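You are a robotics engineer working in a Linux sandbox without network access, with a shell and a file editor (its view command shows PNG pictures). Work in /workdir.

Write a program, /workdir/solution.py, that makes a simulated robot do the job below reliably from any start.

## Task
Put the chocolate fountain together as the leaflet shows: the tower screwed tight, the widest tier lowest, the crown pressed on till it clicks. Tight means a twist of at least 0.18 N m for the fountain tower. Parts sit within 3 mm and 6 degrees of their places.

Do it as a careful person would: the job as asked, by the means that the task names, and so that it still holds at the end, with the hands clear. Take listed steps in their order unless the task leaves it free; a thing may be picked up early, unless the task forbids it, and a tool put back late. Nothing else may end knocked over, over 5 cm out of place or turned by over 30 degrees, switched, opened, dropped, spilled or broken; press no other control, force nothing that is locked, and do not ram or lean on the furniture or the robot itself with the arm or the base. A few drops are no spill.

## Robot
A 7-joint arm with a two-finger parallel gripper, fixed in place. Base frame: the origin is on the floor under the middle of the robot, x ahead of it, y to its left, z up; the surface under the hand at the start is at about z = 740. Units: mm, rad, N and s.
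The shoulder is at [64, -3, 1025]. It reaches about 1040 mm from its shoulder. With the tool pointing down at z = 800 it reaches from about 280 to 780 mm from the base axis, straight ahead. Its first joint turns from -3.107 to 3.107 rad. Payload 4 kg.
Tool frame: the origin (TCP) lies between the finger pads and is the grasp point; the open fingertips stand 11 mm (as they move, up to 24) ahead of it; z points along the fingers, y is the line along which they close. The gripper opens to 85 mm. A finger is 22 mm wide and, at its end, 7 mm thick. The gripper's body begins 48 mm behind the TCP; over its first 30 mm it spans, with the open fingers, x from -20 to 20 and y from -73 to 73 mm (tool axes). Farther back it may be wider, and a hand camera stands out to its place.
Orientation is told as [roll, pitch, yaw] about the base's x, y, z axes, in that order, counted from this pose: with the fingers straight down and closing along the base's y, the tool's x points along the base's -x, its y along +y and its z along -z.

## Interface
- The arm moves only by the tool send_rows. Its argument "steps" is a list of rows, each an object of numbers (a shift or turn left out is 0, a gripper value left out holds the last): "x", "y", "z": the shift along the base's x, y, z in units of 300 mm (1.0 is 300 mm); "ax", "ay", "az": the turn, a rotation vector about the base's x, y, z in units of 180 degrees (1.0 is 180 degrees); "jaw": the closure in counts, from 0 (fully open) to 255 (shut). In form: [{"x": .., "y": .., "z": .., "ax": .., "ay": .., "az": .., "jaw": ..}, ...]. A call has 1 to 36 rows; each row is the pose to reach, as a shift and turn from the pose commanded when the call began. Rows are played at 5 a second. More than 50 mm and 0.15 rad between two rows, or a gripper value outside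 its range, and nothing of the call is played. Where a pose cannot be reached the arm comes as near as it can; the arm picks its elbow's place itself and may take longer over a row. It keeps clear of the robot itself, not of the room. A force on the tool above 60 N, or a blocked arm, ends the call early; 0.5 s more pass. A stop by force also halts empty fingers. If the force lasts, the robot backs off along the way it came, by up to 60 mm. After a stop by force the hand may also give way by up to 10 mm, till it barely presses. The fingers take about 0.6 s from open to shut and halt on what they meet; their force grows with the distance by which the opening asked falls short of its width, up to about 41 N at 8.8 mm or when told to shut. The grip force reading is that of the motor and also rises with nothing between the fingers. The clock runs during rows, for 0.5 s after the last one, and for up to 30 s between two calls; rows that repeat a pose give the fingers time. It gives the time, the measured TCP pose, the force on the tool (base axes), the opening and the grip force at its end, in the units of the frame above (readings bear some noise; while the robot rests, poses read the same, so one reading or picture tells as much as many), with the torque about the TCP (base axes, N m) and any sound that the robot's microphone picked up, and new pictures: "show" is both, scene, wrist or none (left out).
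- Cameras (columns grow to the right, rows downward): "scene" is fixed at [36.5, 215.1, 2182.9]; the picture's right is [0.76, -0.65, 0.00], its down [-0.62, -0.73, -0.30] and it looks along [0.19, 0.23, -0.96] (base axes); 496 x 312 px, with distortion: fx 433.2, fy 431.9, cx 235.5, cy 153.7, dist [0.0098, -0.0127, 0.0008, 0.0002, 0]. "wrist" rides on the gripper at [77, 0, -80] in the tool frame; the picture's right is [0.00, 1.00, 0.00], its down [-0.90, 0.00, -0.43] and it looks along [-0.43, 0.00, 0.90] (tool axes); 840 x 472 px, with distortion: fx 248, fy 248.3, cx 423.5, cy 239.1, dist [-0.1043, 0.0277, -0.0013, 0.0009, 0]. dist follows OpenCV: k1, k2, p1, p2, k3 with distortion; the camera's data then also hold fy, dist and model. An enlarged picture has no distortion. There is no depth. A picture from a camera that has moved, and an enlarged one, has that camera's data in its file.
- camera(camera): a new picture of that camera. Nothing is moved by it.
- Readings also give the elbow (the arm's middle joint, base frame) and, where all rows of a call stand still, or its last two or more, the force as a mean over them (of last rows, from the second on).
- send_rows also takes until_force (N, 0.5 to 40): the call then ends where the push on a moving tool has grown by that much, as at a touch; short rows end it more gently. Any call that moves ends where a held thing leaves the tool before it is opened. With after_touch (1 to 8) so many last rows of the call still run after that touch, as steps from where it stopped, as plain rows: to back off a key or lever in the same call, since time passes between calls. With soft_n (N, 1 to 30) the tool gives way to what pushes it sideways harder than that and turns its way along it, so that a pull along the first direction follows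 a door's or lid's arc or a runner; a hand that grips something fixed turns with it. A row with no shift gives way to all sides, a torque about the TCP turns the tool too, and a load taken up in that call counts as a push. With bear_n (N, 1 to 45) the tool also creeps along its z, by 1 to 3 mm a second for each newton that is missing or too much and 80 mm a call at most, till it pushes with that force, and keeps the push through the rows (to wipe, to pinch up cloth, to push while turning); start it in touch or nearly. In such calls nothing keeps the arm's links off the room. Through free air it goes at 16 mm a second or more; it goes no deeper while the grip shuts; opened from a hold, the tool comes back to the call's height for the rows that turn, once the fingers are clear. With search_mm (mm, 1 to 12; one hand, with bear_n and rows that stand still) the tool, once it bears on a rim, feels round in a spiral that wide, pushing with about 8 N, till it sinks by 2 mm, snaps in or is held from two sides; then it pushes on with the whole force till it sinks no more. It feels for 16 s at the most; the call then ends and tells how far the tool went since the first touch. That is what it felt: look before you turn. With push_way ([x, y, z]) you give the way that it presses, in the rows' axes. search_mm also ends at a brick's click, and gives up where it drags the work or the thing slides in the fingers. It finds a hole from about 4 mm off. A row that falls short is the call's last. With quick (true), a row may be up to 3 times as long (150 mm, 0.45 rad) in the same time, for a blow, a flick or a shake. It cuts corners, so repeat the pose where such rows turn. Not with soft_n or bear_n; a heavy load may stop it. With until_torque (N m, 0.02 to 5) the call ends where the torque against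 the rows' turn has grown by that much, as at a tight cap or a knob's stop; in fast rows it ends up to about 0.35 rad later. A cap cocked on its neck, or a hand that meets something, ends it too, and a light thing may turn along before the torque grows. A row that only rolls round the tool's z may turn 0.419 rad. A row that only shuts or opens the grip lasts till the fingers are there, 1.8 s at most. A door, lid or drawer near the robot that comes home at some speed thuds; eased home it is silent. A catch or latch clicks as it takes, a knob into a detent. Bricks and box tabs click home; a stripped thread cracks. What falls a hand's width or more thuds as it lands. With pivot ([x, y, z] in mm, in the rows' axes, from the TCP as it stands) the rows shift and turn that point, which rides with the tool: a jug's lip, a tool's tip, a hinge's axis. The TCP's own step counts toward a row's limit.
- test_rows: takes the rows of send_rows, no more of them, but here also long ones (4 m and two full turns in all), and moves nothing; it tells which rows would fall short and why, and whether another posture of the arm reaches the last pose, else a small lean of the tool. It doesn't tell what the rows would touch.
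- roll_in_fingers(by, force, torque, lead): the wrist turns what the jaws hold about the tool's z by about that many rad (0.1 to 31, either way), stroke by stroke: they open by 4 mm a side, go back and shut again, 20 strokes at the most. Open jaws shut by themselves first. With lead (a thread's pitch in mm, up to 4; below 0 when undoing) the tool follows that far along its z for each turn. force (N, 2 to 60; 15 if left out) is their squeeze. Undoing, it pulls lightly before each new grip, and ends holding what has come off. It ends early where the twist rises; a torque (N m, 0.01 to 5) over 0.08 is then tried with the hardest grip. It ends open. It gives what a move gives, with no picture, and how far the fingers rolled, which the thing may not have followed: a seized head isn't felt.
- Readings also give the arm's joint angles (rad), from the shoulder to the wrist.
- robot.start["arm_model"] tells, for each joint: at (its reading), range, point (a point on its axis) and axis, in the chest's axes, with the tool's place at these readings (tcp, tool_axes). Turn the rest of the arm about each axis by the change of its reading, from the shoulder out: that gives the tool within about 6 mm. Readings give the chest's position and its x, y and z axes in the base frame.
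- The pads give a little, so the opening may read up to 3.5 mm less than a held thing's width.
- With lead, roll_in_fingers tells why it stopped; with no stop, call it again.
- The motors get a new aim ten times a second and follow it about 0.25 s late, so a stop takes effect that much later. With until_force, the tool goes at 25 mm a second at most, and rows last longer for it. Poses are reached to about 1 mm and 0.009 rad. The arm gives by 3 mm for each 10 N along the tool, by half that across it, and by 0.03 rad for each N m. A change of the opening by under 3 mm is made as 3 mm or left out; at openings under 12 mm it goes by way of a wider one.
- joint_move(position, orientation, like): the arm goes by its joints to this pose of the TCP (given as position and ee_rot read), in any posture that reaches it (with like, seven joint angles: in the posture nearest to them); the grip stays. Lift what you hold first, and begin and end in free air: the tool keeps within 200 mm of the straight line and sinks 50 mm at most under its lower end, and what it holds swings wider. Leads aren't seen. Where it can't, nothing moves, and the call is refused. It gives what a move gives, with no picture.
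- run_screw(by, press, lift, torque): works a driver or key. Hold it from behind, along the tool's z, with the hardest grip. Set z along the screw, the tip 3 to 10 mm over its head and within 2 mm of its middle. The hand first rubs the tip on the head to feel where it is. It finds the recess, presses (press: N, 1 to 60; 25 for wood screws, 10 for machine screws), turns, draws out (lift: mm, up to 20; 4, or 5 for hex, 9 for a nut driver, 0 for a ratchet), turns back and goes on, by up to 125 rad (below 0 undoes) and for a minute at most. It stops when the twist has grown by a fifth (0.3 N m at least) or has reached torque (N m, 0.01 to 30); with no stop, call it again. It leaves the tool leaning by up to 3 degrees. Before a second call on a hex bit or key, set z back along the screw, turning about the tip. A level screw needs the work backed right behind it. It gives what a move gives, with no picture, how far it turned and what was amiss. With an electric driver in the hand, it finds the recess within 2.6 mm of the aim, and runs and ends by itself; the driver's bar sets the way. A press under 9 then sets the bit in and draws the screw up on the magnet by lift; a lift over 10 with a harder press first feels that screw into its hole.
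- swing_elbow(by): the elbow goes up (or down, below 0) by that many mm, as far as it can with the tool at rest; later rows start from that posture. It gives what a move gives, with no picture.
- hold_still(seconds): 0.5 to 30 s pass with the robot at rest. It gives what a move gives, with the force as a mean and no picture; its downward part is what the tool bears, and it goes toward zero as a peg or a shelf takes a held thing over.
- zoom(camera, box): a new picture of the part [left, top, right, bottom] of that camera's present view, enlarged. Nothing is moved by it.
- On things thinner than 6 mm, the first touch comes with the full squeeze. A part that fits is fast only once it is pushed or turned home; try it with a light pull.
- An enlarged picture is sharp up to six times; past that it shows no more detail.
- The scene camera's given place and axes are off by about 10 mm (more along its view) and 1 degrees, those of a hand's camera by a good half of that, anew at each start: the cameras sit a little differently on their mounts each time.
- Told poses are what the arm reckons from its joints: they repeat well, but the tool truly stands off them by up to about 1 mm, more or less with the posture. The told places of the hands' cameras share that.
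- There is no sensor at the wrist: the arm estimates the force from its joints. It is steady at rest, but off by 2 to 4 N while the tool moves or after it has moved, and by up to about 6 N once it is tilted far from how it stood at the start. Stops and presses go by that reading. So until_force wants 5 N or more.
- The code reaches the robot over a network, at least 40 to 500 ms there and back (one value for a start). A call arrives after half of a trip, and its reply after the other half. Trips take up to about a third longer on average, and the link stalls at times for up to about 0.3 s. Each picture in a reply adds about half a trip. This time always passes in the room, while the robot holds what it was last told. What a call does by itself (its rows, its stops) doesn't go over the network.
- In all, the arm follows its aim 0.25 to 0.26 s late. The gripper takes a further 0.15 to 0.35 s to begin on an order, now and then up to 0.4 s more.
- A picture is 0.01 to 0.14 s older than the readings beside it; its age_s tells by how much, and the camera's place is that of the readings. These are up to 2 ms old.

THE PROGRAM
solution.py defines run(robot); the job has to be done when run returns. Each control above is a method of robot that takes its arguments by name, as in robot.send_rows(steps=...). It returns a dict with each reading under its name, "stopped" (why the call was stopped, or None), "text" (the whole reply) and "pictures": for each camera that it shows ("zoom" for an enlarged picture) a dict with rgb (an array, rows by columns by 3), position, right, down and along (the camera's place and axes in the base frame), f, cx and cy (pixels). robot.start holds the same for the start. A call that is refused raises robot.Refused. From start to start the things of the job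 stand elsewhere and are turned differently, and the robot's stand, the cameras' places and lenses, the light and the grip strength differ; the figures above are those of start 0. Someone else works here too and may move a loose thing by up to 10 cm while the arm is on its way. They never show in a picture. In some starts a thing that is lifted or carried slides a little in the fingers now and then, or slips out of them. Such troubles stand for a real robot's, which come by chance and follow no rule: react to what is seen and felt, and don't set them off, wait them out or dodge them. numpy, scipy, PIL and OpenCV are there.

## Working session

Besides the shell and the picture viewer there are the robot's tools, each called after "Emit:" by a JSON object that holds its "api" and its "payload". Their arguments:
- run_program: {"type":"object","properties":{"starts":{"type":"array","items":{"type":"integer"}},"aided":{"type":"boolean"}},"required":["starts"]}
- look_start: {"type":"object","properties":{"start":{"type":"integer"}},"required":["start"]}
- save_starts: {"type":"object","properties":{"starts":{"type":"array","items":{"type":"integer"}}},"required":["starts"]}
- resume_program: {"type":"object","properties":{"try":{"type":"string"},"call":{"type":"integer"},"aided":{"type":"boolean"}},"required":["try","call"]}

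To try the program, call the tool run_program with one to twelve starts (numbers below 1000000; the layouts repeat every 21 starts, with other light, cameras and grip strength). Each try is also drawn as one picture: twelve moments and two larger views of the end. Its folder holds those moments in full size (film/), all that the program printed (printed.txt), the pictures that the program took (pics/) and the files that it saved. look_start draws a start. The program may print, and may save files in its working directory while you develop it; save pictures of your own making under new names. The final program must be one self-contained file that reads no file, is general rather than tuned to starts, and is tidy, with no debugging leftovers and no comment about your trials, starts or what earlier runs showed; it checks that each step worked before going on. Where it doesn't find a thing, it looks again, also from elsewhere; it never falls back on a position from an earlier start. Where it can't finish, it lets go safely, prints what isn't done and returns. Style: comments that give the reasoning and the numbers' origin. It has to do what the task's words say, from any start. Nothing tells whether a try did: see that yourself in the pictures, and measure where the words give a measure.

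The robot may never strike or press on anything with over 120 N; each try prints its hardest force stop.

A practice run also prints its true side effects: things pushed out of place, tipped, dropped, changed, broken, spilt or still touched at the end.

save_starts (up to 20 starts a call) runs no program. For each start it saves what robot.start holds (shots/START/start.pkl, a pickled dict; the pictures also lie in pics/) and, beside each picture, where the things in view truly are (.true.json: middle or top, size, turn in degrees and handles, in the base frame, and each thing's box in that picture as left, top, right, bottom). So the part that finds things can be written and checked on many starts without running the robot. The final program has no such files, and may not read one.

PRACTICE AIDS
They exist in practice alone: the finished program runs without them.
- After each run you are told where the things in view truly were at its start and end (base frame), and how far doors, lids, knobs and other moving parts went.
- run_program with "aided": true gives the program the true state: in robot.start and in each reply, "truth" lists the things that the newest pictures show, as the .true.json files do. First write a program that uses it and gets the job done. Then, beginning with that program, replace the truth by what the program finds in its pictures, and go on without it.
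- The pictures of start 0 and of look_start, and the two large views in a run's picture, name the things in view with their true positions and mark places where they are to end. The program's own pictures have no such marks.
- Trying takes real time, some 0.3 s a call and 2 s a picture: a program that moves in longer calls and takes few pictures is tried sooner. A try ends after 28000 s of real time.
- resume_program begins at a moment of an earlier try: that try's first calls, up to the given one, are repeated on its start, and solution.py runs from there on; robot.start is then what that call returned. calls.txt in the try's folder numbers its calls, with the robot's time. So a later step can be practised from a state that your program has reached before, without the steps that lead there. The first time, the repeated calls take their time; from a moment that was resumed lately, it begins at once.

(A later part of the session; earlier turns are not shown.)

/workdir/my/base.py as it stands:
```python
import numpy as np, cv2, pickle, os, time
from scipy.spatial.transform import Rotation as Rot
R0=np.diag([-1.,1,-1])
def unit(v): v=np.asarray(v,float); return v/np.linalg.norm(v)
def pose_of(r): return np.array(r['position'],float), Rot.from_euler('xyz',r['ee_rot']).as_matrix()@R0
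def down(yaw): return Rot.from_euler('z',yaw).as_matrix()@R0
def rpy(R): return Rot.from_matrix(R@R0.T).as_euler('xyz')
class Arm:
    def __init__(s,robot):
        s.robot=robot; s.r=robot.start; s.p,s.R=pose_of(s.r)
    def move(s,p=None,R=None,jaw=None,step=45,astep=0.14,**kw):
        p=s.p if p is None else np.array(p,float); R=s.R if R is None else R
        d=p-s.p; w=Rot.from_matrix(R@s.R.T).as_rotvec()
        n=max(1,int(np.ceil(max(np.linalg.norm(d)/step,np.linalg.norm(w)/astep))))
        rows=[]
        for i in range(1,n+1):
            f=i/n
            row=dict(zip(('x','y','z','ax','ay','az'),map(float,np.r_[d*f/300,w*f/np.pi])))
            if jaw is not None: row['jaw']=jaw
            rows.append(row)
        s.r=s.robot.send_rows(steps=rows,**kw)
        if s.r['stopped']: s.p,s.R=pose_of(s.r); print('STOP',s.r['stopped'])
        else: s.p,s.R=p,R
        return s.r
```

Emit:
{"api": "run_program", "payload": {"starts": [0], "aided": true}}

```text
start 0: the program ran to its end; ended at 6 s after 7 calls; force stops 0; side effects: none; picture: runs/003_start0/film.png
truly, at the start (base frame, mm): fountain motor middle [261.0, 524.0, 806.0], turned -45.0 degrees; fountain bowl middle [114.0, 788.0, 773.0], turned -45.0 degrees; sealing ring middle [263.0, 719.0, 763.0], turned -45.0 degrees; spiral auger middle [523.0, 456.0, 853.0], turned -45.0 degrees; widest tier middle [85.0, 596.0, 770.0], turned -45.0 degrees; spacer sleeve middle [226.0, 380.0, 763.0], turned 138.0 degrees; wide tier middle [329.0, 344.0, 769.0], turned -45.0 degrees; spacer sleeve middle [611.0, 320.0, 763.0], turned -144.0 degrees; narrow tier middle [-34.0, 688.0, 768.0], turned -45.0 degrees; spacer sleeve middle [543.0, 357.0, 763.0], turned -42.0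 degrees; narrowest tier middle [411.0, 243.0, 767.0], turned -45.0 degrees; fountain tower middle [429.0, 513.0, 772.0], turned -118.0 degrees; fountain crown middle [496.0, 197.0, 766.0], turned -34.0 degrees; fountain board middle [275.0, 538.0, 766.0], turned -45.0 degrees
truly, at the end (base frame, mm): fountain motor middle [261.0, 524.0, 806.0], turned -45.0 degrees; fountain bowl middle [114.0, 788.0, 773.0], turned -45.0 degrees; sealing ring middle [263.0, 719.0, 763.0], turned -45.0 degrees; spiral auger middle [523.0, 456.0, 853.0], turned -45.0 degrees; widest tier middle [85.0, 596.0, 770.0], turned -45.0 degrees; spacer sleeve middle [226.0, 380.0, 763.0], turned 138.0 degrees; wide tier middle [329.0, 344.0, 769.0], turned -45.0 degrees; spacer sleeve middle [611.0, 320.0, 763.0], turned -144.0 degrees; narrow tier middle [-34.0, 688.0, 768.0], turned -45.0 degrees; spacer sleeve middle [543.0, 357.0, 763.0], turned -42.0 degrees; narrowest tier middle [411.0, 243.0, 767.0], turned -45.0 degrees; fountain tower middle [429.0, 513.0, 772.0], turned -118.0 degrees; fountain crown middle [496.0, 197.0, 766.0], turned -34.0 degrees; fountain leaflet middle [361.0, 913.0, 873.0], turned -41.0 degrees; fountain board middle [275.0, 538.0, 766.0], turned -45.0 degrees
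6.0]}, {'name': 'spiral auger', 'centre': [523.0, 456.0, 853.0], 'size': [22.0, 22.0, 202.0], 'yaw': -45.0, 'tilt': 0, 'foot_top_z': [752.0, 954.0]}, {'name': 'widest tier', 'centre': [85.0, 596.0, 770.0], 'size': [136.0, 136.0, 36.0], 'yaw': -45.0, 'tilt': 0, 'foot_top_z': [752.0, 788.0]}, {'name': 'spacer sleeve', 'centre': [226.0, 380.0, 763.0], 'size': [42.0, 42.0, 22.0], 'yaw': 138.0, 'tilt': 0, 'foot_top_z': [752.0, 774.0]}, {'name': 'wide tier', 'centre': [329.0, 344.0, 769.0], 'size': [114.0, 114.0, 34.0], 'yaw': -45.0, 'tilt': 0, 'foot_top_z': [752.0, 786.0]}, {'name': 'spacer sleeve', 'centre': [611.0, 320.0, 763.0], 'size': [42.0, 42.0, 22.0], 'yaw': -144.0, 'tilt': 0, 'foot_top_z': [752.0, 774.0]}, {'name': 'narrow tier', 'centre': [-34.0, 688.0, 768.0], 'size': [92.0, 92.0, 32.0], 'yaw': -45.0, 'tilt': 0, 'foot_top_z': [752.0, 784.0]}, {'name': 'spacer sleeve', 'centre': [543.0, 357.0, 763.0], 'size': [42.0, 42.0, 22.0], 'yaw': -42.0, 'tilt': 0, 'foot_top_z': [752.0, 774.0]}, {'name': 'narrowest tier', 'centre': [411.0, 243.0, 767.0], 'size': [70.0, 70.0, 30.0], 'yaw': -45.0, 'tilt': 0, 'foot_top_z': [752.0, 782.0]}, {'name': 'fountain tower', 'centre': [429.0, 513.0, 772.0], 'size': [46.0, 46.0, 193.0], 'yaw': -118.0, 'tilt': 92, 'foot_top_z': [746.0, 798.0]}, {'name': 'fountain crown', 'centre': [496.0, 197.0, 766.0], 'size': [58.0, 58.0, 28.0], 'yaw': -34.0, 'tilt': 0, 'foot_top_z': [752.0, 780.0]}, {'name': 'fountain board', 'centre': [275.0, 538.0, 766.0], 'size': [800.0, 340.0, 52.0], 'yaw': -45.0, 'tilt': 0, 'foot_top_z': [740.0, 792.0]}]
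{'position': array([  36.5,  215.1, 2182.9]), 'right': array([ 0.7633, -0.646 ,  0.    ]), 'down': array([-0.6171, -0.7291, -0.2958]), 'along': array([ 0.1911,  0.2258, -0.9552]), 'f': 1495.2, 'cx': 456.6, 'cy': 445.5, 'age_s': 0.123, 'rgb': (312, 496, 3)}
clock: 4.8
position: [219.7, 735.8, 1029.9]
ee_rot: [-0.004, -0.503, 0.784]
wrist_force: [-0.2, -0.5, -0.5]
torque: [-0.04, -0.24, -0.11]
finger_gap: 85.3
grip_force: 0.0
joint angles: [1.47, 0.864, -0.045, 0.698, 0.382, 1.21, 2.363]
elbow: [97.0, 318.0, 1298.0]
joints allow a turn about the tool's z of: [5.76, -0.698]
chest position: [0.1, 0.0, 1024.8]
chest axes: [[1.0, 0.0, 0.0], [0.0, 1.0, 0.0], [0.0, 0.0, 1.0]]
dict_keys(['stopped', 'text', 'clock', 'position', 'ee_rot', 'wrist_force', 'torque', 'finger_gap', 'grip_force', 'joint angles', 'elbow', "joints allow a turn about the tool's z of", 'chest position', 'chest axes', 'truth', 'pictures'])
```

```bash
cd /workdir; ls -R runs/003_start0 | head -50; head -c 600 runs/003_start0/printed.txt; cat runs/003_start0/calls.txt
```

```text
runs/003_start0:
calls.txt
film
film.png
pics
printed.txt
solution.py

runs/003_start0/film:
00_0s.png
01_0s.png
02_0s.png
03_5s.png
04_5s.png
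05_5s.png
06_5s.png
07_5s.png
08_5s.png
09_6s.png
10_6s.png
11_6s.png

runs/003_start0/pics:
000_scene.json
000_scene.png
000_wrist.json
000_wrist.png
001_zoom.json
001_zoom.png
003_scene.json
003_scene.png
003_wrist.json
003_wrist.png
004_zoom.json
004_zoom.png
005_zoom.json
005_zoom.png
006_zoom.json
006_zoom.png
007_zoom.json
007_zoom.png
/workdir/runs/003_start0 ['.link', 'solution.py', 'printed.txt', 'pics']
[{'name': 'fountain motor', 'centre': [261.0, 524.0, 806.0], 'size': [156.0, 156.0, 108.0], 'yaw': -45.0, 'tilt': 0, 'foot_top_z': [752.0, 860.0]}, {'name': 'fountain bowl', 'centre': [114.0, 788.0, 773.0], 'size': [184.0, 184.0, 42.0], 'yaw': -45.0, 'tilt': 0, 'foot_top_z': [752.0, 794.0]}, {'name': 'sealing ring', 'centre': [263.0, 719.0, 763.0], 'size': [48.0, 48.0, 6.0], 'yaw': -45.0, 'tilt': 0, 'foot_top_z': [760.0, 766.0]}, {'name': 'spiral auger', 'centre': [523.0, 456.0, 853.0], 'size': [22.0, 22.0, 202.0], 'yaw':1 0.1 s zoom
2 2.5 s send_rows
3 4.8 s send_rows
4 5.2 s zoom
5 5.5 s zoom
6 5.7 s zoom
7 6.0 s zoom
```

View /workdir/runs/003_start0/film.png

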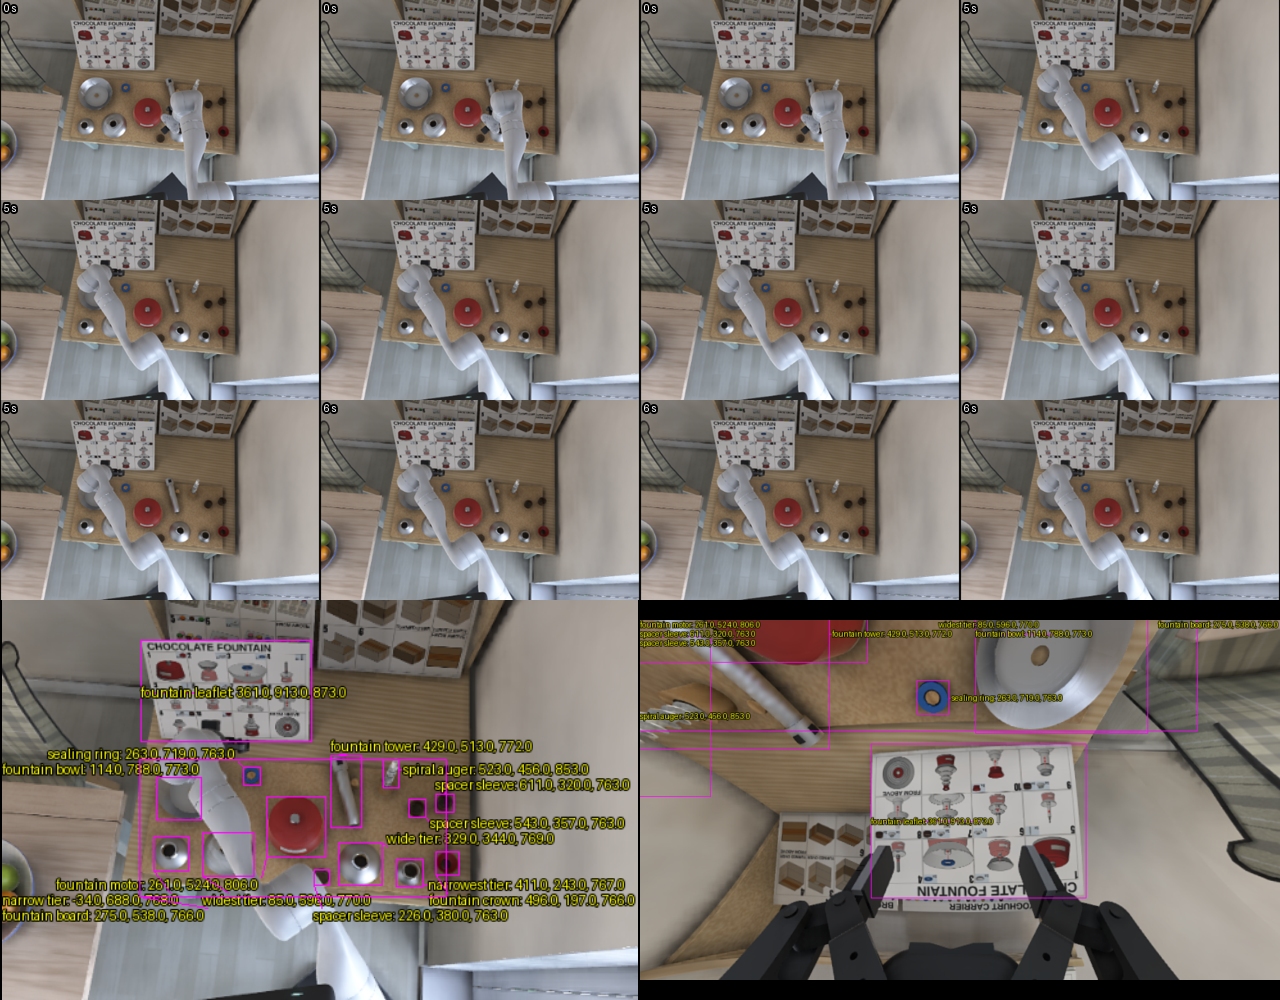

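```bash
cd /workdir; cat >> my/base.py <<'E'
def project(c,P):
    P=np.asarray(P,float); d=P-c['position']
    z=d@c['along']; x=d@c['right']/z; y=d@c['down']/z
    if 'dist' in c:
        k1,k2,p1,p2,k3=c['dist']; r2=x*x+y*y; g=1+k1*r2+k2*r2*r2+k3*r2**3
        x,y=x*g+2*p1*x*y+p2*(r2+2*x*x), y*g+p1*(r2+2*y*y)+2*p2*x*y
    return np.stack([c['cx']+c['f']*x,c['cy']+c.get('fy',c['f'])*y],-1)
def wristcam(p,R):
    return dict(position=p+R@[77,0,-80],right=R@[0,1,0],down=R@[-.902,0,-.432],along=R@[-.432,0,.902],f=248,cx=423.5,cy=239.1,fy=248.3,dist=[-0.1043, 0.0277, -0.0013, 0.0009, 0])
def zoom_at(robot,P,p,R,half):
    c=wristcam(p,R); q=project(c,P); h=max(40,half*248/np.linalg.norm(np.asarray(P)-c['position']))
    w=h*840/472
    return robot.zoom(camera='wrist',box=[int(max(0,q[0]-w)),int(max(0,q[1]-h)),int(min(840,q[0]+w)),int(min(472,q[1]+h))])['pictures']['zoom']
E
cat > solution.py <<'E'
import sys; sys.path.insert(0,'/workdir/my')
from base import *
def run(robot):
    a=Arm(robot)
    T={t['name']:np.array(t['centre']) for t in robot.start['truth']}
    R=down(np.radians(45))
    a.move([300,600,1050],R)
    u=np.array([.707,-.707,0]);v=np.array([.707,.707,0]);o=np.array([275,538,0])
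    Rl=Rot.from_rotvec(u*0.8).as_matrix()@R
    r=a.move(o-200*u+100*v+[0,0,1040],Rl,show='wrist')
    L=np.array([361,913,873.])
    zoom_at(robot,L,a.p,a.R,170)
    for du in(-110,110):
      for dz in (-70,70):
        zoom_at(robot,L+du*u+dz*unit(v*.6+[0,0,.8]),a.p,a.R,85)
E
```

```text
(no output)
```

Emit:
{"api": "run_program", "payload": {"starts": [0], "aided": true}}

```text
start 0: the program ran to its end; ended at 6 s after 7 calls; force stops 0; side effects: none; picture: runs/004_start0/film.png
truly, at the start (base frame, mm): fountain motor middle [261.0, 524.0, 806.0], turned -45.0 degrees; fountain bowl middle [114.0, 788.0, 773.0], turned -45.0 degrees; sealing ring middle [263.0, 719.0, 763.0], turned -45.0 degrees; spiral auger middle [523.0, 456.0, 853.0], turned -45.0 degrees; widest tier middle [85.0, 596.0, 770.0], turned -45.0 degrees; spacer sleeve middle [226.0, 380.0, 763.0], turned 138.0 degrees; wide tier middle [329.0, 344.0, 769.0], turned -45.0 degrees; spacer sleeve middle [611.0, 320.0, 763.0], turned -144.0 degrees; narrow tier middle [-34.0, 688.0, 768.0], turned -45.0 degrees; spacer sleeve middle [543.0, 357.0, 763.0], turned -42.0 degrees; narrowest tier middle [411.0, 243.0, 767.0], turned -45.0 degrees; fountain tower middle [429.0, 513.0, 772.0], turned -118.0 degrees; fountain crown middle [496.0, 197.0, 766.0], turned -34.0 degrees; fountain board middle [275.0, 538.0, 766.0], turned -45.0 degrees
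truly, at the end (base frame, mm): fountain motor middle [261.0, 524.0, 806.0], turned -45.0 degrees; fountain bowl middle [114.0, 788.0, 773.0], turned -45.0 degrees; sealing ring middle [263.0, 719.0, 763.0], turned -45.0 degrees; spiral auger middle [523.0, 456.0, 853.0], turned -45.0 degrees; widest tier middle [85.0, 596.0, 770.0], turned -45.0 degrees; spacer sleeve middle [226.0, 380.0, 763.0], turned 138.0 degrees; wide tier middle [329.0, 344.0, 769.0], turned -45.0 degrees; spacer sleeve middle [611.0, 320.0, 763.0], turned -144.0 degrees; narrow tier middle [-34.0, 688.0, 768.0], turned -45.0 degrees; spacer sleeve middle [543.0, 357.0, 763.0], turned -42.0 degrees; narrowest tier middle [411.0, 243.0, 767.0], turned -45.0 degrees; fountain tower middle [429.0, 513.0, 772.0], turned -118.0 degrees; fountain crown middle [496.0, 197.0, 766.0], turned -34.0 degrees; fountain leaflet middle [361.0, 913.0, 873.0], turned -41.0 degrees; fountain board middle [275.0, 538.0, 766.0], turned -45.0 degrees
```

```bash
cd /workdir; cat > my/mont.py <<'E'
import sys,cv2,numpy as np,os
# usage: mont.py out cols scale rot files...
out,cols,sc,rot=sys.argv[1],int(sys.argv[2]),float(sys.argv[3]),int(sys.argv[4])
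ims=[]
for f in sys.argv[5:]:
    im=cv2.imread(f)
    if rot: im=im[::-1,::-1].copy()
    im=cv2.resize(im,None,fx=sc,fy=sc,interpolation=cv2.INTER_AREA)
    cv2.putText(im,os.path.basename(f)[:-4],(3,14),0,0.5,(0,255,255),1)
    ims.append(im)
H=max(i.shape[0] for i in ims);W=max(i.shape[1] for i in ims)
ims=[cv2.copyMakeBorder(i,0,H-i.shape[0],0,W-i.shape[1],0) for i in ims]
while len(ims)%cols: ims.append(np.zeros_like(ims[0]))
cv2.imwrite(out,np.vstack([np.hstack(ims[i:i+cols]) for i in range(0,len(ims),cols)]))
E
ls runs/004_start0/pics; python3 my/mont.py my/m.png 2 1 1 runs/004_start0/pics/00{5,7,4,6}_zoom.png
```

```text
000_scene.json
000_scene.png
000_wrist.json
000_wrist.png
002_wrist.json
002_wrist.png
003_zoom.json
003_zoom.png
004_zoom.json
004_zoom.png
005_zoom.json
005_zoom.png
007_zoom.json
007_zoom.png
008_zoom.json
008_zoom.png[ WARN:0@0.038] global loadsave.cpp:275 findDecoder imread_('runs/004_start0/pics/006_zoom.png'): can't open/read file: check file path/integrity
Traceback (most recent call last):
  File "/workdir/my/mont.py", line 7, in <module>
    if rot: im=im[::-1,::-1].copy()
               ~~^^^^^^^^^^^
TypeError: 'NoneType' object is not subscriptable
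```

View /workdir/my/m.png

```text
The path /workdir/my/m.png does not exist. Please provide a valid path.
```

```bash
cd /workdir; python3 my/mont.py my/m.png 2 1 1 runs/004_start0/pics/00{5,8,4,7}_zoom.png
```

```text
(no output)
```

View /workdir/my/m.png

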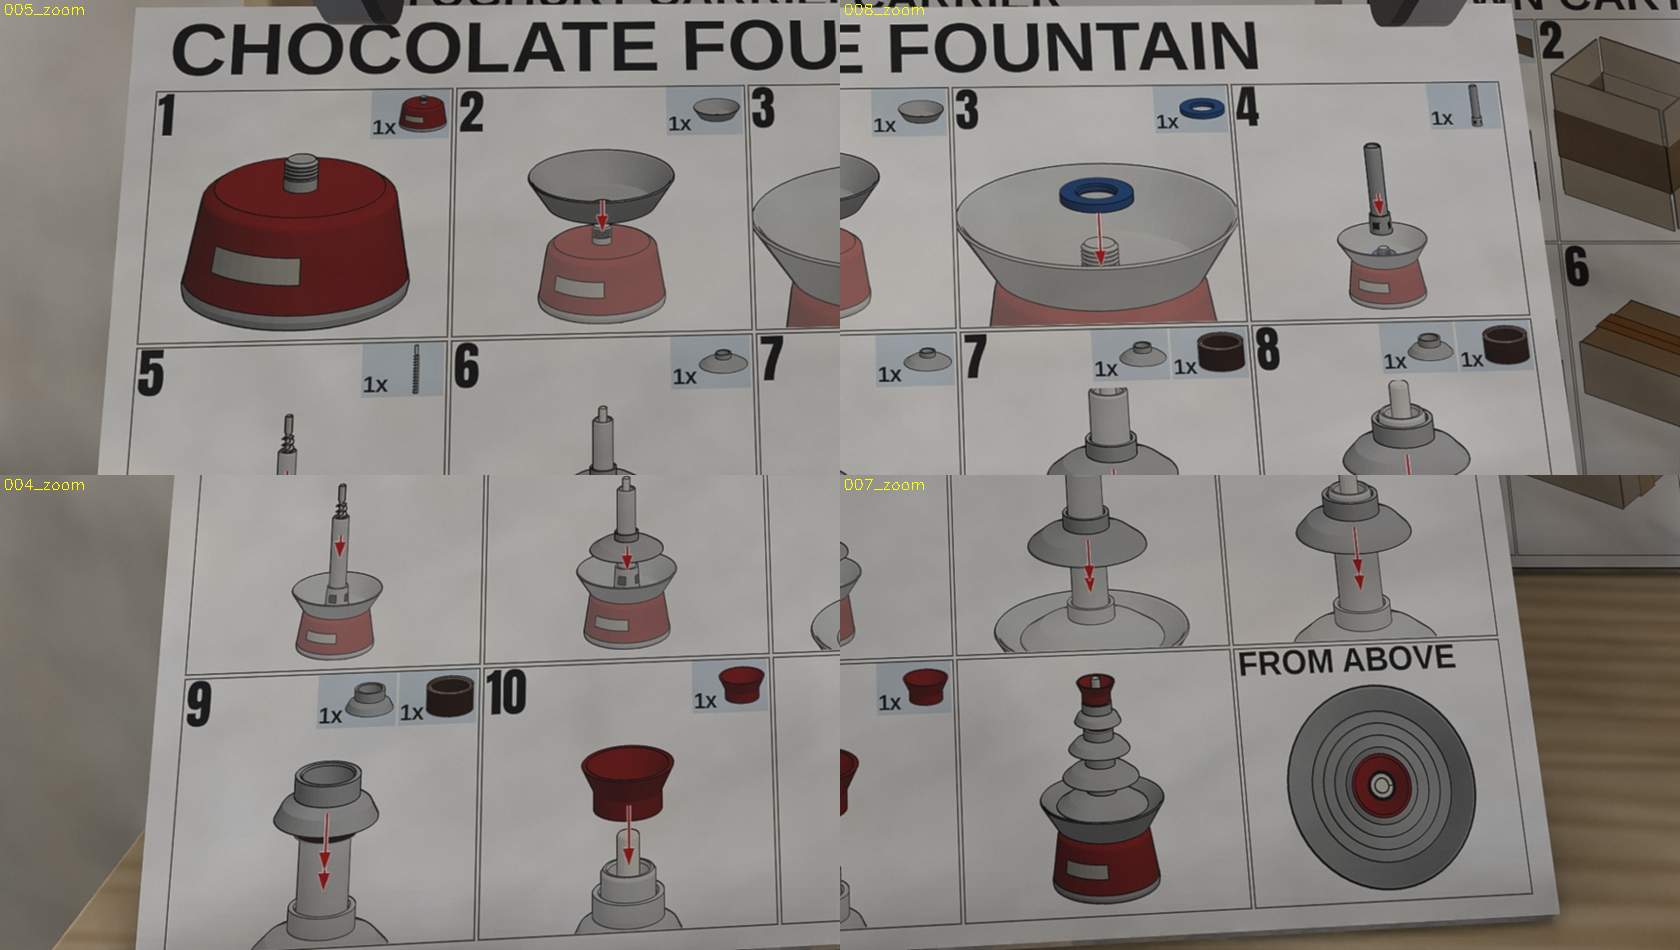

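```bash
cd /workdir; cat > solution.py <<'E'
import sys; sys.path.insert(0,'/workdir/my')
from base import *
def run(robot):
    a=Arm(robot)
    out=[]
    seen=set()
    for t in robot.start['truth']:
        n=t['name']
        if n in('fountain board','fountain leaflet') or n in seen: continue
        seen.add(n)
        P=np.array(t['centre']); az=np.arctan2(P[1],P[0]); e=np.array([np.cos(az),np.sin(az),0]); l=np.array([-e[1],e[0],0])
        for k,(lean) in enumerate((-0.2,0.55)):
            R=Rot.from_rotvec(-l*lean).as_matrix()@down(az)
            al=R@[-.432,0,.902]
            ray=Rot.from_rotvec(l*0.25).as_matrix()@al
            dist=300 if k==0 else 270
            if 'auger' in n: dist=330
            cam=P-ray*dist
            p=cam-R@[77,0,-80]
            a.move([a.p[0],a.p[1],max(a.p[2],1020)])
            a.move([p[0],p[1],max(p[2],1020)],R)
            a.move(p,R)
            z=zoom_at(robot,P,a.p,a.R,max(t['size'])*0.6)
            out.append((n,k,t,z))
            print(n,k,a.r['position'],p.round(),a.r['joint angles'])
    pickle.dump(out,open('views.pkl','wb'))
E
```

```text
(no output)
```

Emit:
{"api": "run_program", "payload": {"starts": [0], "aided": true}}

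```text
start 0: the program ran to its end; ended at 121 s after 88 calls; force stops 0; side effects: none; picture: runs/005_start0/film.png
truly, at the start (base frame, mm): fountain motor middle [261.0, 524.0, 806.0], turned -45.0 degrees; fountain bowl middle [114.0, 788.0, 773.0], turned -45.0 degrees; sealing ring middle [263.0, 719.0, 763.0], turned -45.0 degrees; spiral auger middle [523.0, 456.0, 853.0], turned -45.0 degrees; widest tier middle [85.0, 596.0, 770.0], turned -45.0 degrees; spacer sleeve middle [226.0, 380.0, 763.0], turned 138.0 degrees; wide tier middle [329.0, 344.0, 769.0], turned -45.0 degrees; spacer sleeve middle [611.0, 320.0, 763.0], turned -144.0 degrees; narrow tier middle [-34.0, 688.0, 768.0], turned -45.0 degrees; spacer sleeve middle [543.0, 357.0, 763.0], turned -42.0 degrees; narrowest tier middle [411.0, 243.0, 767.0], turned -45.0 degrees; fountain tower middle [429.0, 513.0, 772.0], turned -118.0 degrees; fountain crown middle [496.0, 197.0, 766.0], turned -34.0 degrees; fountain board middle [275.0, 538.0, 766.0], turned -45.0 degrees
truly, at the end (base frame, mm): fountain motor middle [261.0, 524.0, 806.0], turned -45.0 degrees; fountain bowl middle [114.0, 788.0, 773.0], turned -45.0 degrees; sealing ring middle [263.0, 719.0, 763.0], turned -45.0 degrees; spiral auger middle [523.0, 456.0, 853.0], turned -45.0 degrees; widest tier middle [85.0, 596.0, 770.0], turned -45.0 degrees; spacer sleeve middle [226.0, 380.0, 763.0], turned 138.0 degrees; wide tier middle [329.0, 344.0, 769.0], turned -45.0 degrees; spacer sleeve middle [611.0, 320.0, 763.0], turned -144.0 degrees; narrow tier middle [-34.0, 688.0, 768.0], turned -45.0 degrees; spacer sleeve middle [543.0, 357.0, 763.0], turned -42.0 degrees; narrowest tier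 middle [411.0, 243.0, 767.0], turned -45.0 degrees; fountain tower middle [429.0, 513.0, 772.0], turned -118.0 degrees; fountain crown middle [496.0, 197.0, 766.0], turned -34.0 degrees; fountain board middle [275.0, 538.0, 766.0], turned -45.0 degrees
 arm was blocked (upper arm on something outside); the commanded pose is now the measured one
spiral auger 0 [520.0, 466.8, 1081.5] [ 569.  496. 1089.] [0.754, 1.049, -1.087, 0.077, 1.023, 1.995, 3.046]
spiral auger 1 [385.0, 350.6, 1059.7] [ 435.  379. 1067.] [-0.494, 0.37, -1.679, 2.138, 1.314, 0.576, 1.859]
widest tier 0 [42.6, 626.9, 970.1] [ 94. 656. 976.] [1.21, 1.026, -1.208, 0.904, 0.937, 1.587, 2.566]
widest tier 1 [24.3, 492.8, 932.7] [ 74. 521. 940.] [0.986, 0.565, -1.077, 2.318, 2.03, 0.794, 1.009]
spacer sleeve 0 [206.7, 403.2, 961.8] [257. 432. 969.] [0.398, 0.737, -1.384, 1.723, 0.771, 1.271, 2.271]
spacer sleeve 1 [141.7, 294.5, 1011.4] [187. 315. 933.] [-0.126, 0.56, -2.377, 2.532, 1.278, 1.148, 1.281]
STOP stopped in row 4: the arm was blocked (upper arm on something outside); the commanded pose is now the measured one
STOP stopped in row 3: the arm was blocked (upper arm on something outside); the commanded pose is now the measured one
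wide tier 0 [249.7, 328.5, 1079.1] [371. 388. 975.] [-0.117, 0.665, -2.014, 1.876, 0.922, 1.417, 2.058]
wide tier 1 [276.2, 288.7, 939.7] [277. 289. 939.] [-0.178, 0.682, -1.785, 2.421, 1.429, 1.007, 1.484]
narrow tier 0 [28.6, 651.7, 974.8] [-37. 749. 974.] [1.459, 1.155, -1.262, 0.436, 1.148, 1.88, 2.71]
narrow tier 1 [34.9, 514.7, 937.8] [-30. 612. 938.] [0.764, 0.785, -1.393, 2.157, 1.758, 0.899, 1.421]
STOP stopped in row 7: the arm was blocked (upper arm on something outside); the commanded pose is now the measured one
STOP stopped in row 3: the arm was blocked (upper arm on something outside); the commanded pose is now the measured one
narrowest tier 0 [242.3, 379.0, 1020.4] [463. 274. 973.] [-0.021, 0.672, -1.738, 1.911, 0.888, 1.117, 2.178]
narrowest tier 1 [345.5, 204.4, 937.9] [346. 204. 937.] [-0.592, 0.557, -1.751, 2.454, 1.419, 0.81, 1.546]
fountain tower 0 [449.5, 507.8, 978.2] [468. 559. 978.] [0.757, 1.134, -1.136, 0.417, 0.995, 1.897, 2.817]
fountain tower 1 [362.1, 403.1, 942.6] [380. 455. 942.] [0.105, 0.595, -1.222, 2.147, 1.613, 0.672, 1.557]
STOP stopped in row 7: the arm was blocked (forearm on something outside); the commanded pose is now the measured one
STOP stopped in row 2: the arm was blocked (forearm on something outside); the commanded pose is now the measured one
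fountain crown 0 [502.5, 212.0, 1022.4] [552. 219. 972.] [-0.237, 0.766, -1.358, 1.395, 0.77, 1.491, 2.513]
fountain crown 1 [425.5, 169.1, 936.6] [425. 169. 936.] [-0.618, 0.393, -1.36, 2.33, 1.349, 0.522, 1.742]
```

```bash
cd /workdir; head -20 runs/005_start0/printed.txt; python3 my/mont.py my/m.png 4 0.5 1 runs/005_start0/pics/*_zoom.png
```

```text
fountain motor 0 [287.6, 565.4, 1012.3] [ 288.  578. 1012.] [1.169, 1.042, -0.047, 0.276, 0.019, 2.012, 3.004]
fountain motor 1 [227.1, 442.9, 976.2] [227. 456. 976.] [0.871, 0.192, -0.447, 2.091, 0.515, 0.36, 2.47]
fountain bowl 0 [160.8, 689.8, 979.1] [123. 848. 979.] [1.365, 1.04, -0.414, 0.417, 0.4, 1.627, 2.869]
fountain bowl 1 [141.4, 555.3, 942.9] [103. 713. 943.] [0.712, 0.661, -1.068, 2.152, 2.098, 0.675, 1.082]
sealing ring 0 [322.1, 618.3, 968.7] [284. 776. 969.] [0.927, 1.042, -1.004, 0.684, 0.878, 1.59, 2.7]
sealing ring 1 [274.4, 489.8, 932.4] [237. 648. 933.] [0.314, 0.757, -1.222, 2.244, 2.169, 0.752, 1.126]
STOP stopped in row 6: the arm was blocked (upper arm on something outside); the commanded pose is now the measured one
spiral auger 0 [520.0, 466.8, 1081.5] [ 569.  496. 1089.] [0.754, 1.049, -1.087, 0.077, 1.023, 1.995, 3.046]
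spiral auger 1 [385.0, 350.6, 1059.7] [ 435.  379. 1067.] [-0.494, 0.37, -1.679, 2.138, 1.314, 0.576, 1.859]
widest tier 0 [42.6, 626.9, 970.1] [ 94. 656. 976.] [1.21, 1.026, -1.208, 0.904, 0.937, 1.587, 2.566]
widest tier 1 [24.3, 492.8, 932.7] [ 74. 521. 940.] [0.986, 0.565, -1.077, 2.318, 2.03, 0.794, 1.009]
spacer sleeve 0 [206.7, 403.2, 961.8] [257. 432. 969.] [0.398, 0.737, -1.384, 1.723, 0.771, 1.271, 2.271]
spacer sleeve 1 [141.7, 294.5, 1011.4] [187. 315. 933.] [-0.126, 0.56, -2.377, 2.532, 1.278, 1.148, 1.281]
STOP stopped in row 4: the arm was blocked (upper arm on something outside); the commanded pose is now the measured one
STOP stopped in row 3: the arm was blocked (upper arm on something outside); the commanded pose is now the measured one
wide tier 0 [249.7, 328.5, 1079.1] [371. 388. 975.] [-0.117, 0.665, -2.014, 1.876, 0.922, 1.417, 2.058]
wide tier 1 [276.2, 288.7, 939.7] [277. 289. 939.] [-0.178, 0.682, -1.785, 2.421, 1.429, 1.007, 1.484]
narrow tier 0 [28.6, 651.7, 974.8] [-37. 749. 974.] [1.459, 1.155, -1.262, 0.436, 1.148, 1.88, 2.71]
narrow tier 1 [34.9, 514.7, 937.8] [-30. 612. 938.] [0.764, 0.785, -1.393, 2.157, 1.758, 0.899, 1.421]
STOP stopped in row 7: the arm was blocked (upper arm on something outside); the commanded pose is now the measured one
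```

View /workdir/runs/005_start0/film.png

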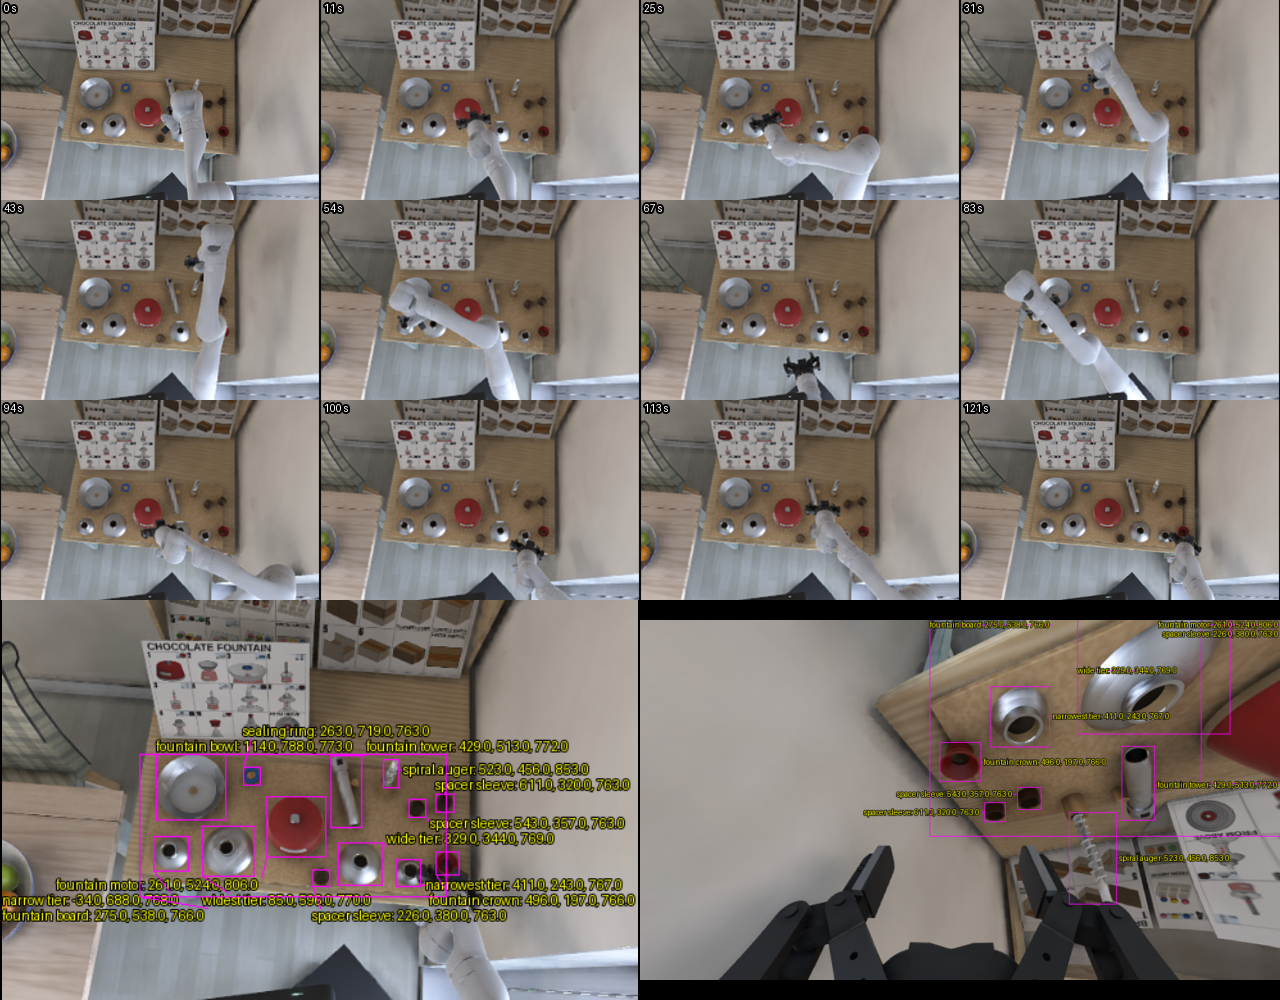

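View /workdir/my/m.png

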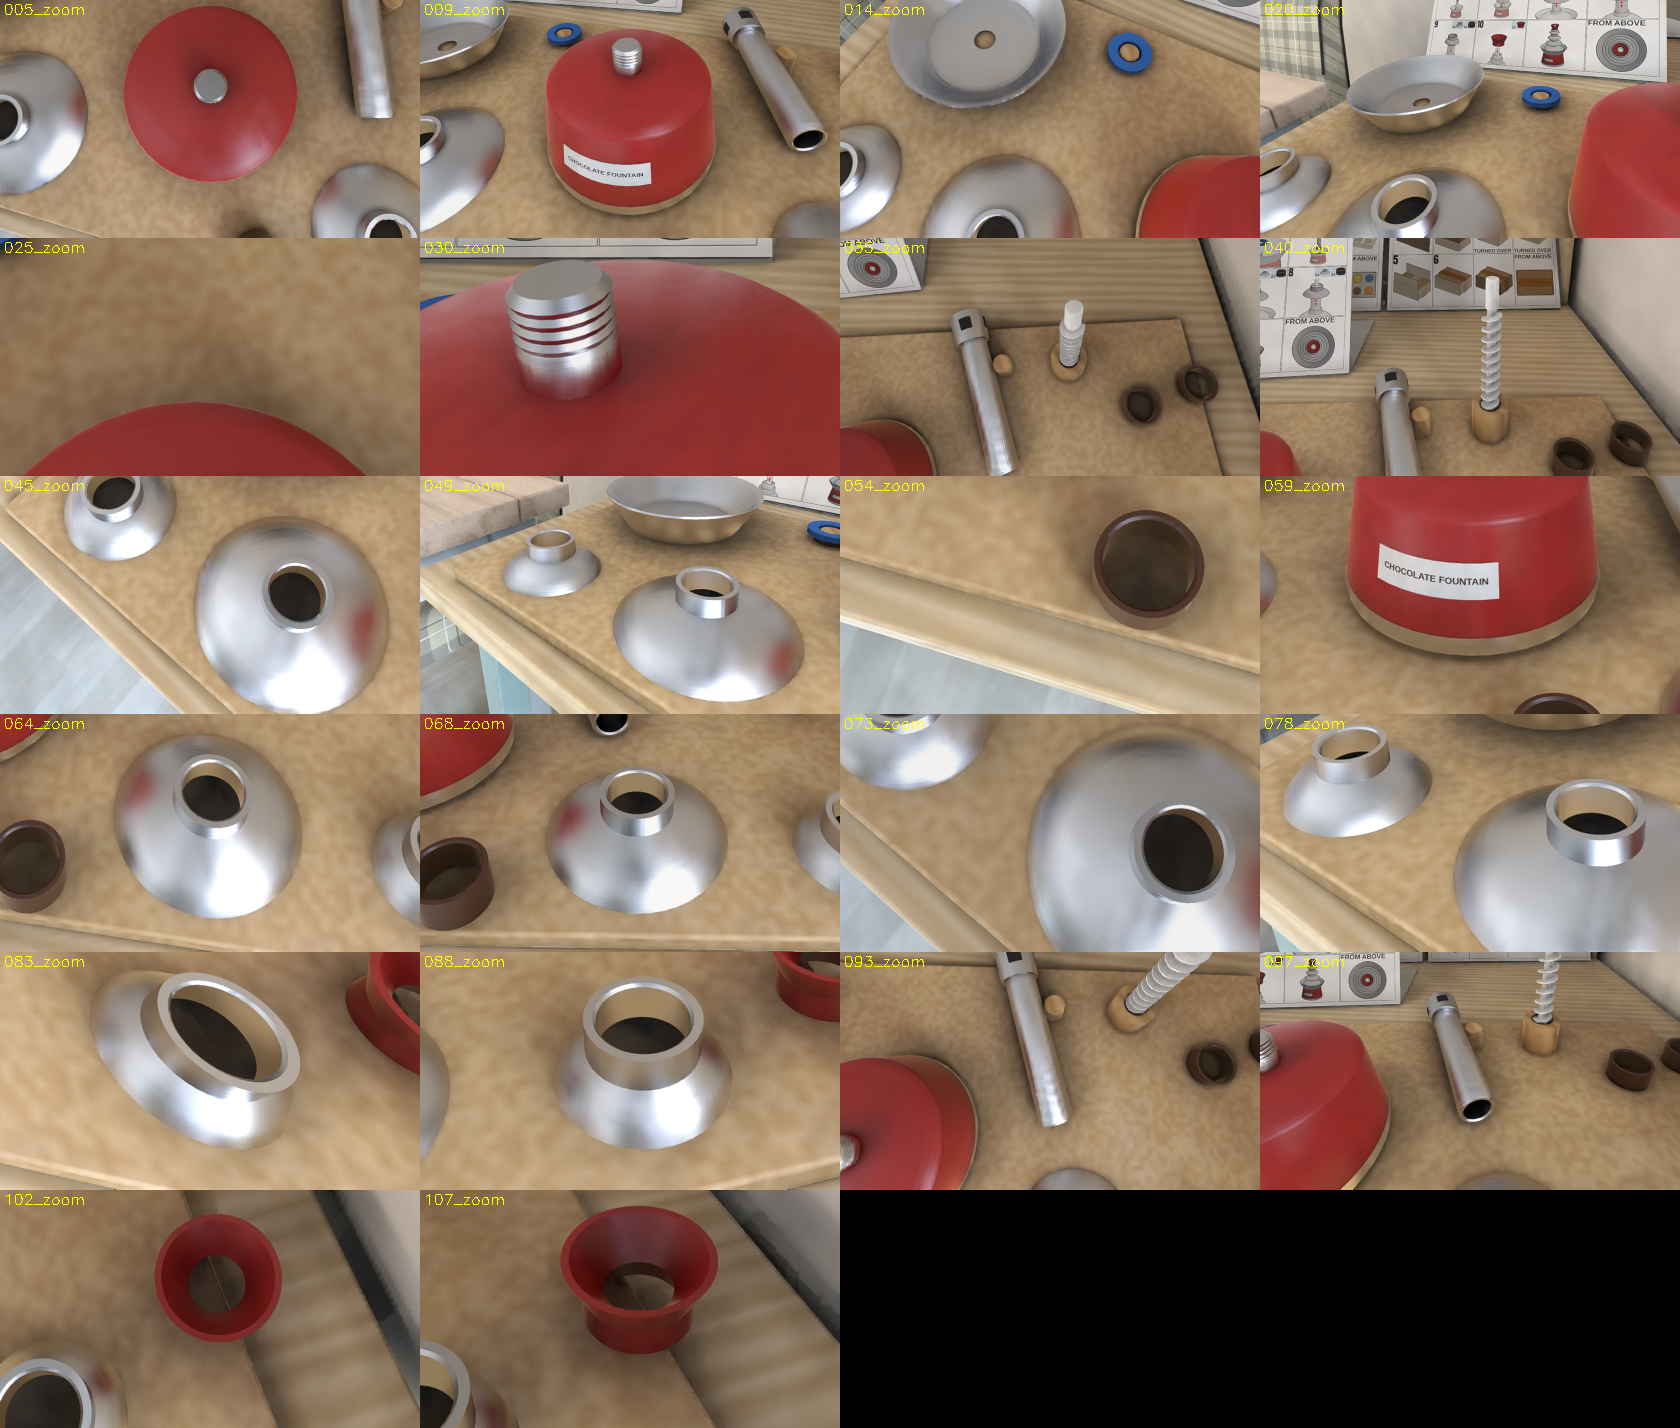

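```bash
cd /workdir; cat > my/kin_test.py <<'E'
import pickle,numpy as np
from scipy.spatial.transform import Rotation as Rot
np.set_printoptions(precision=2,suppress=True,linewidth=150)
for s in (0,2,5):
    st=pickle.load(open(f'shots/{s}/start.pkl','rb')); m=st['arm_model']
    at=np.array(m['at']);P=np.array(m['point']);A=np.array(m['axis']);A/=np.linalg.norm(A,axis=1)[:,None]
    R=np.eye(3);t=np.zeros(3);pts=[];ax=[]
    for i in range(7):
        pts.append(R@P[i]+t);ax.append(R@A[i])
        Ri=Rot.from_rotvec(A[i]*(0-at[i])).as_matrix(); t=R@(P[i]-Ri@P[i])+t; R=R@Ri
    print(np.c_[pts,ax]); print(R@m['tcp']+t); print(R@np.array(m['tool_axes']).T)
E
python3 my/kin_test.py
```

```text
[[  60.      0.   -128.4     0.      0.      1.  ]
 [  59.94   -5.36   -0.     -0.      1.      0.  ]
 [  60.03  -11.72  210.39    0.      0.     -1.  ]
 [  60.01   -5.36  420.77   -0.      1.      0.  ]
 [  60.02    0.96  629.23    0.      0.     -1.  ]
 [  59.98    1.18  735.06    0.      1.      0.  ]
 [  59.96    1.36  902.56   -0.     -0.     -1.  ]]
[  60.05    1.35 1044.56]
[[-1. -0.  0.]
 [ 0. -1.  0.]
 [ 0.  0.  1.]]
[[  60.      0.   -128.4     0.      0.      1.  ]
 [  59.97   -5.39    0.     -0.      1.      0.  ]
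 [  60.    -11.72  210.38    0.     -0.     -1.  ]
 [  60.01   -5.39  420.71   -0.      1.     -0.  ]
 [  60.02    1.05  629.2    -0.     -0.     -1.  ]
 [  59.98    1.21  735.05   -0.      1.     -0.  ]
 [  59.95    1.4   902.55   -0.     -0.     -1.  ]]
[  59.93    1.45 1044.55]
[[-1.  0.  0.]
 [-0. -1.  0.]
 [ 0.  0.  1.]]
[[  60.      0.   -128.4     0.      0.      1.  ]
 [  59.98   -5.41    0.     -0.      1.      0.  ]
 [  60.    -11.79  210.39   -0.     -0.     -1.  ]
 [  60.04   -5.35  420.76   -0.      1.      0.  ]
 [  60.02    0.92  629.2    -0.     -0.     -1.  ]
 [  59.95    1.2   735.1     0.      1.     -0.  ]
 [  59.95    1.4   902.6    -0.     -0.     -1.  ]]
[  60.04    1.47 1044.6 ]
[[-1. -0.  0.]
 [ 0. -1.  0.]
 [ 0.  0.  1.]]
```

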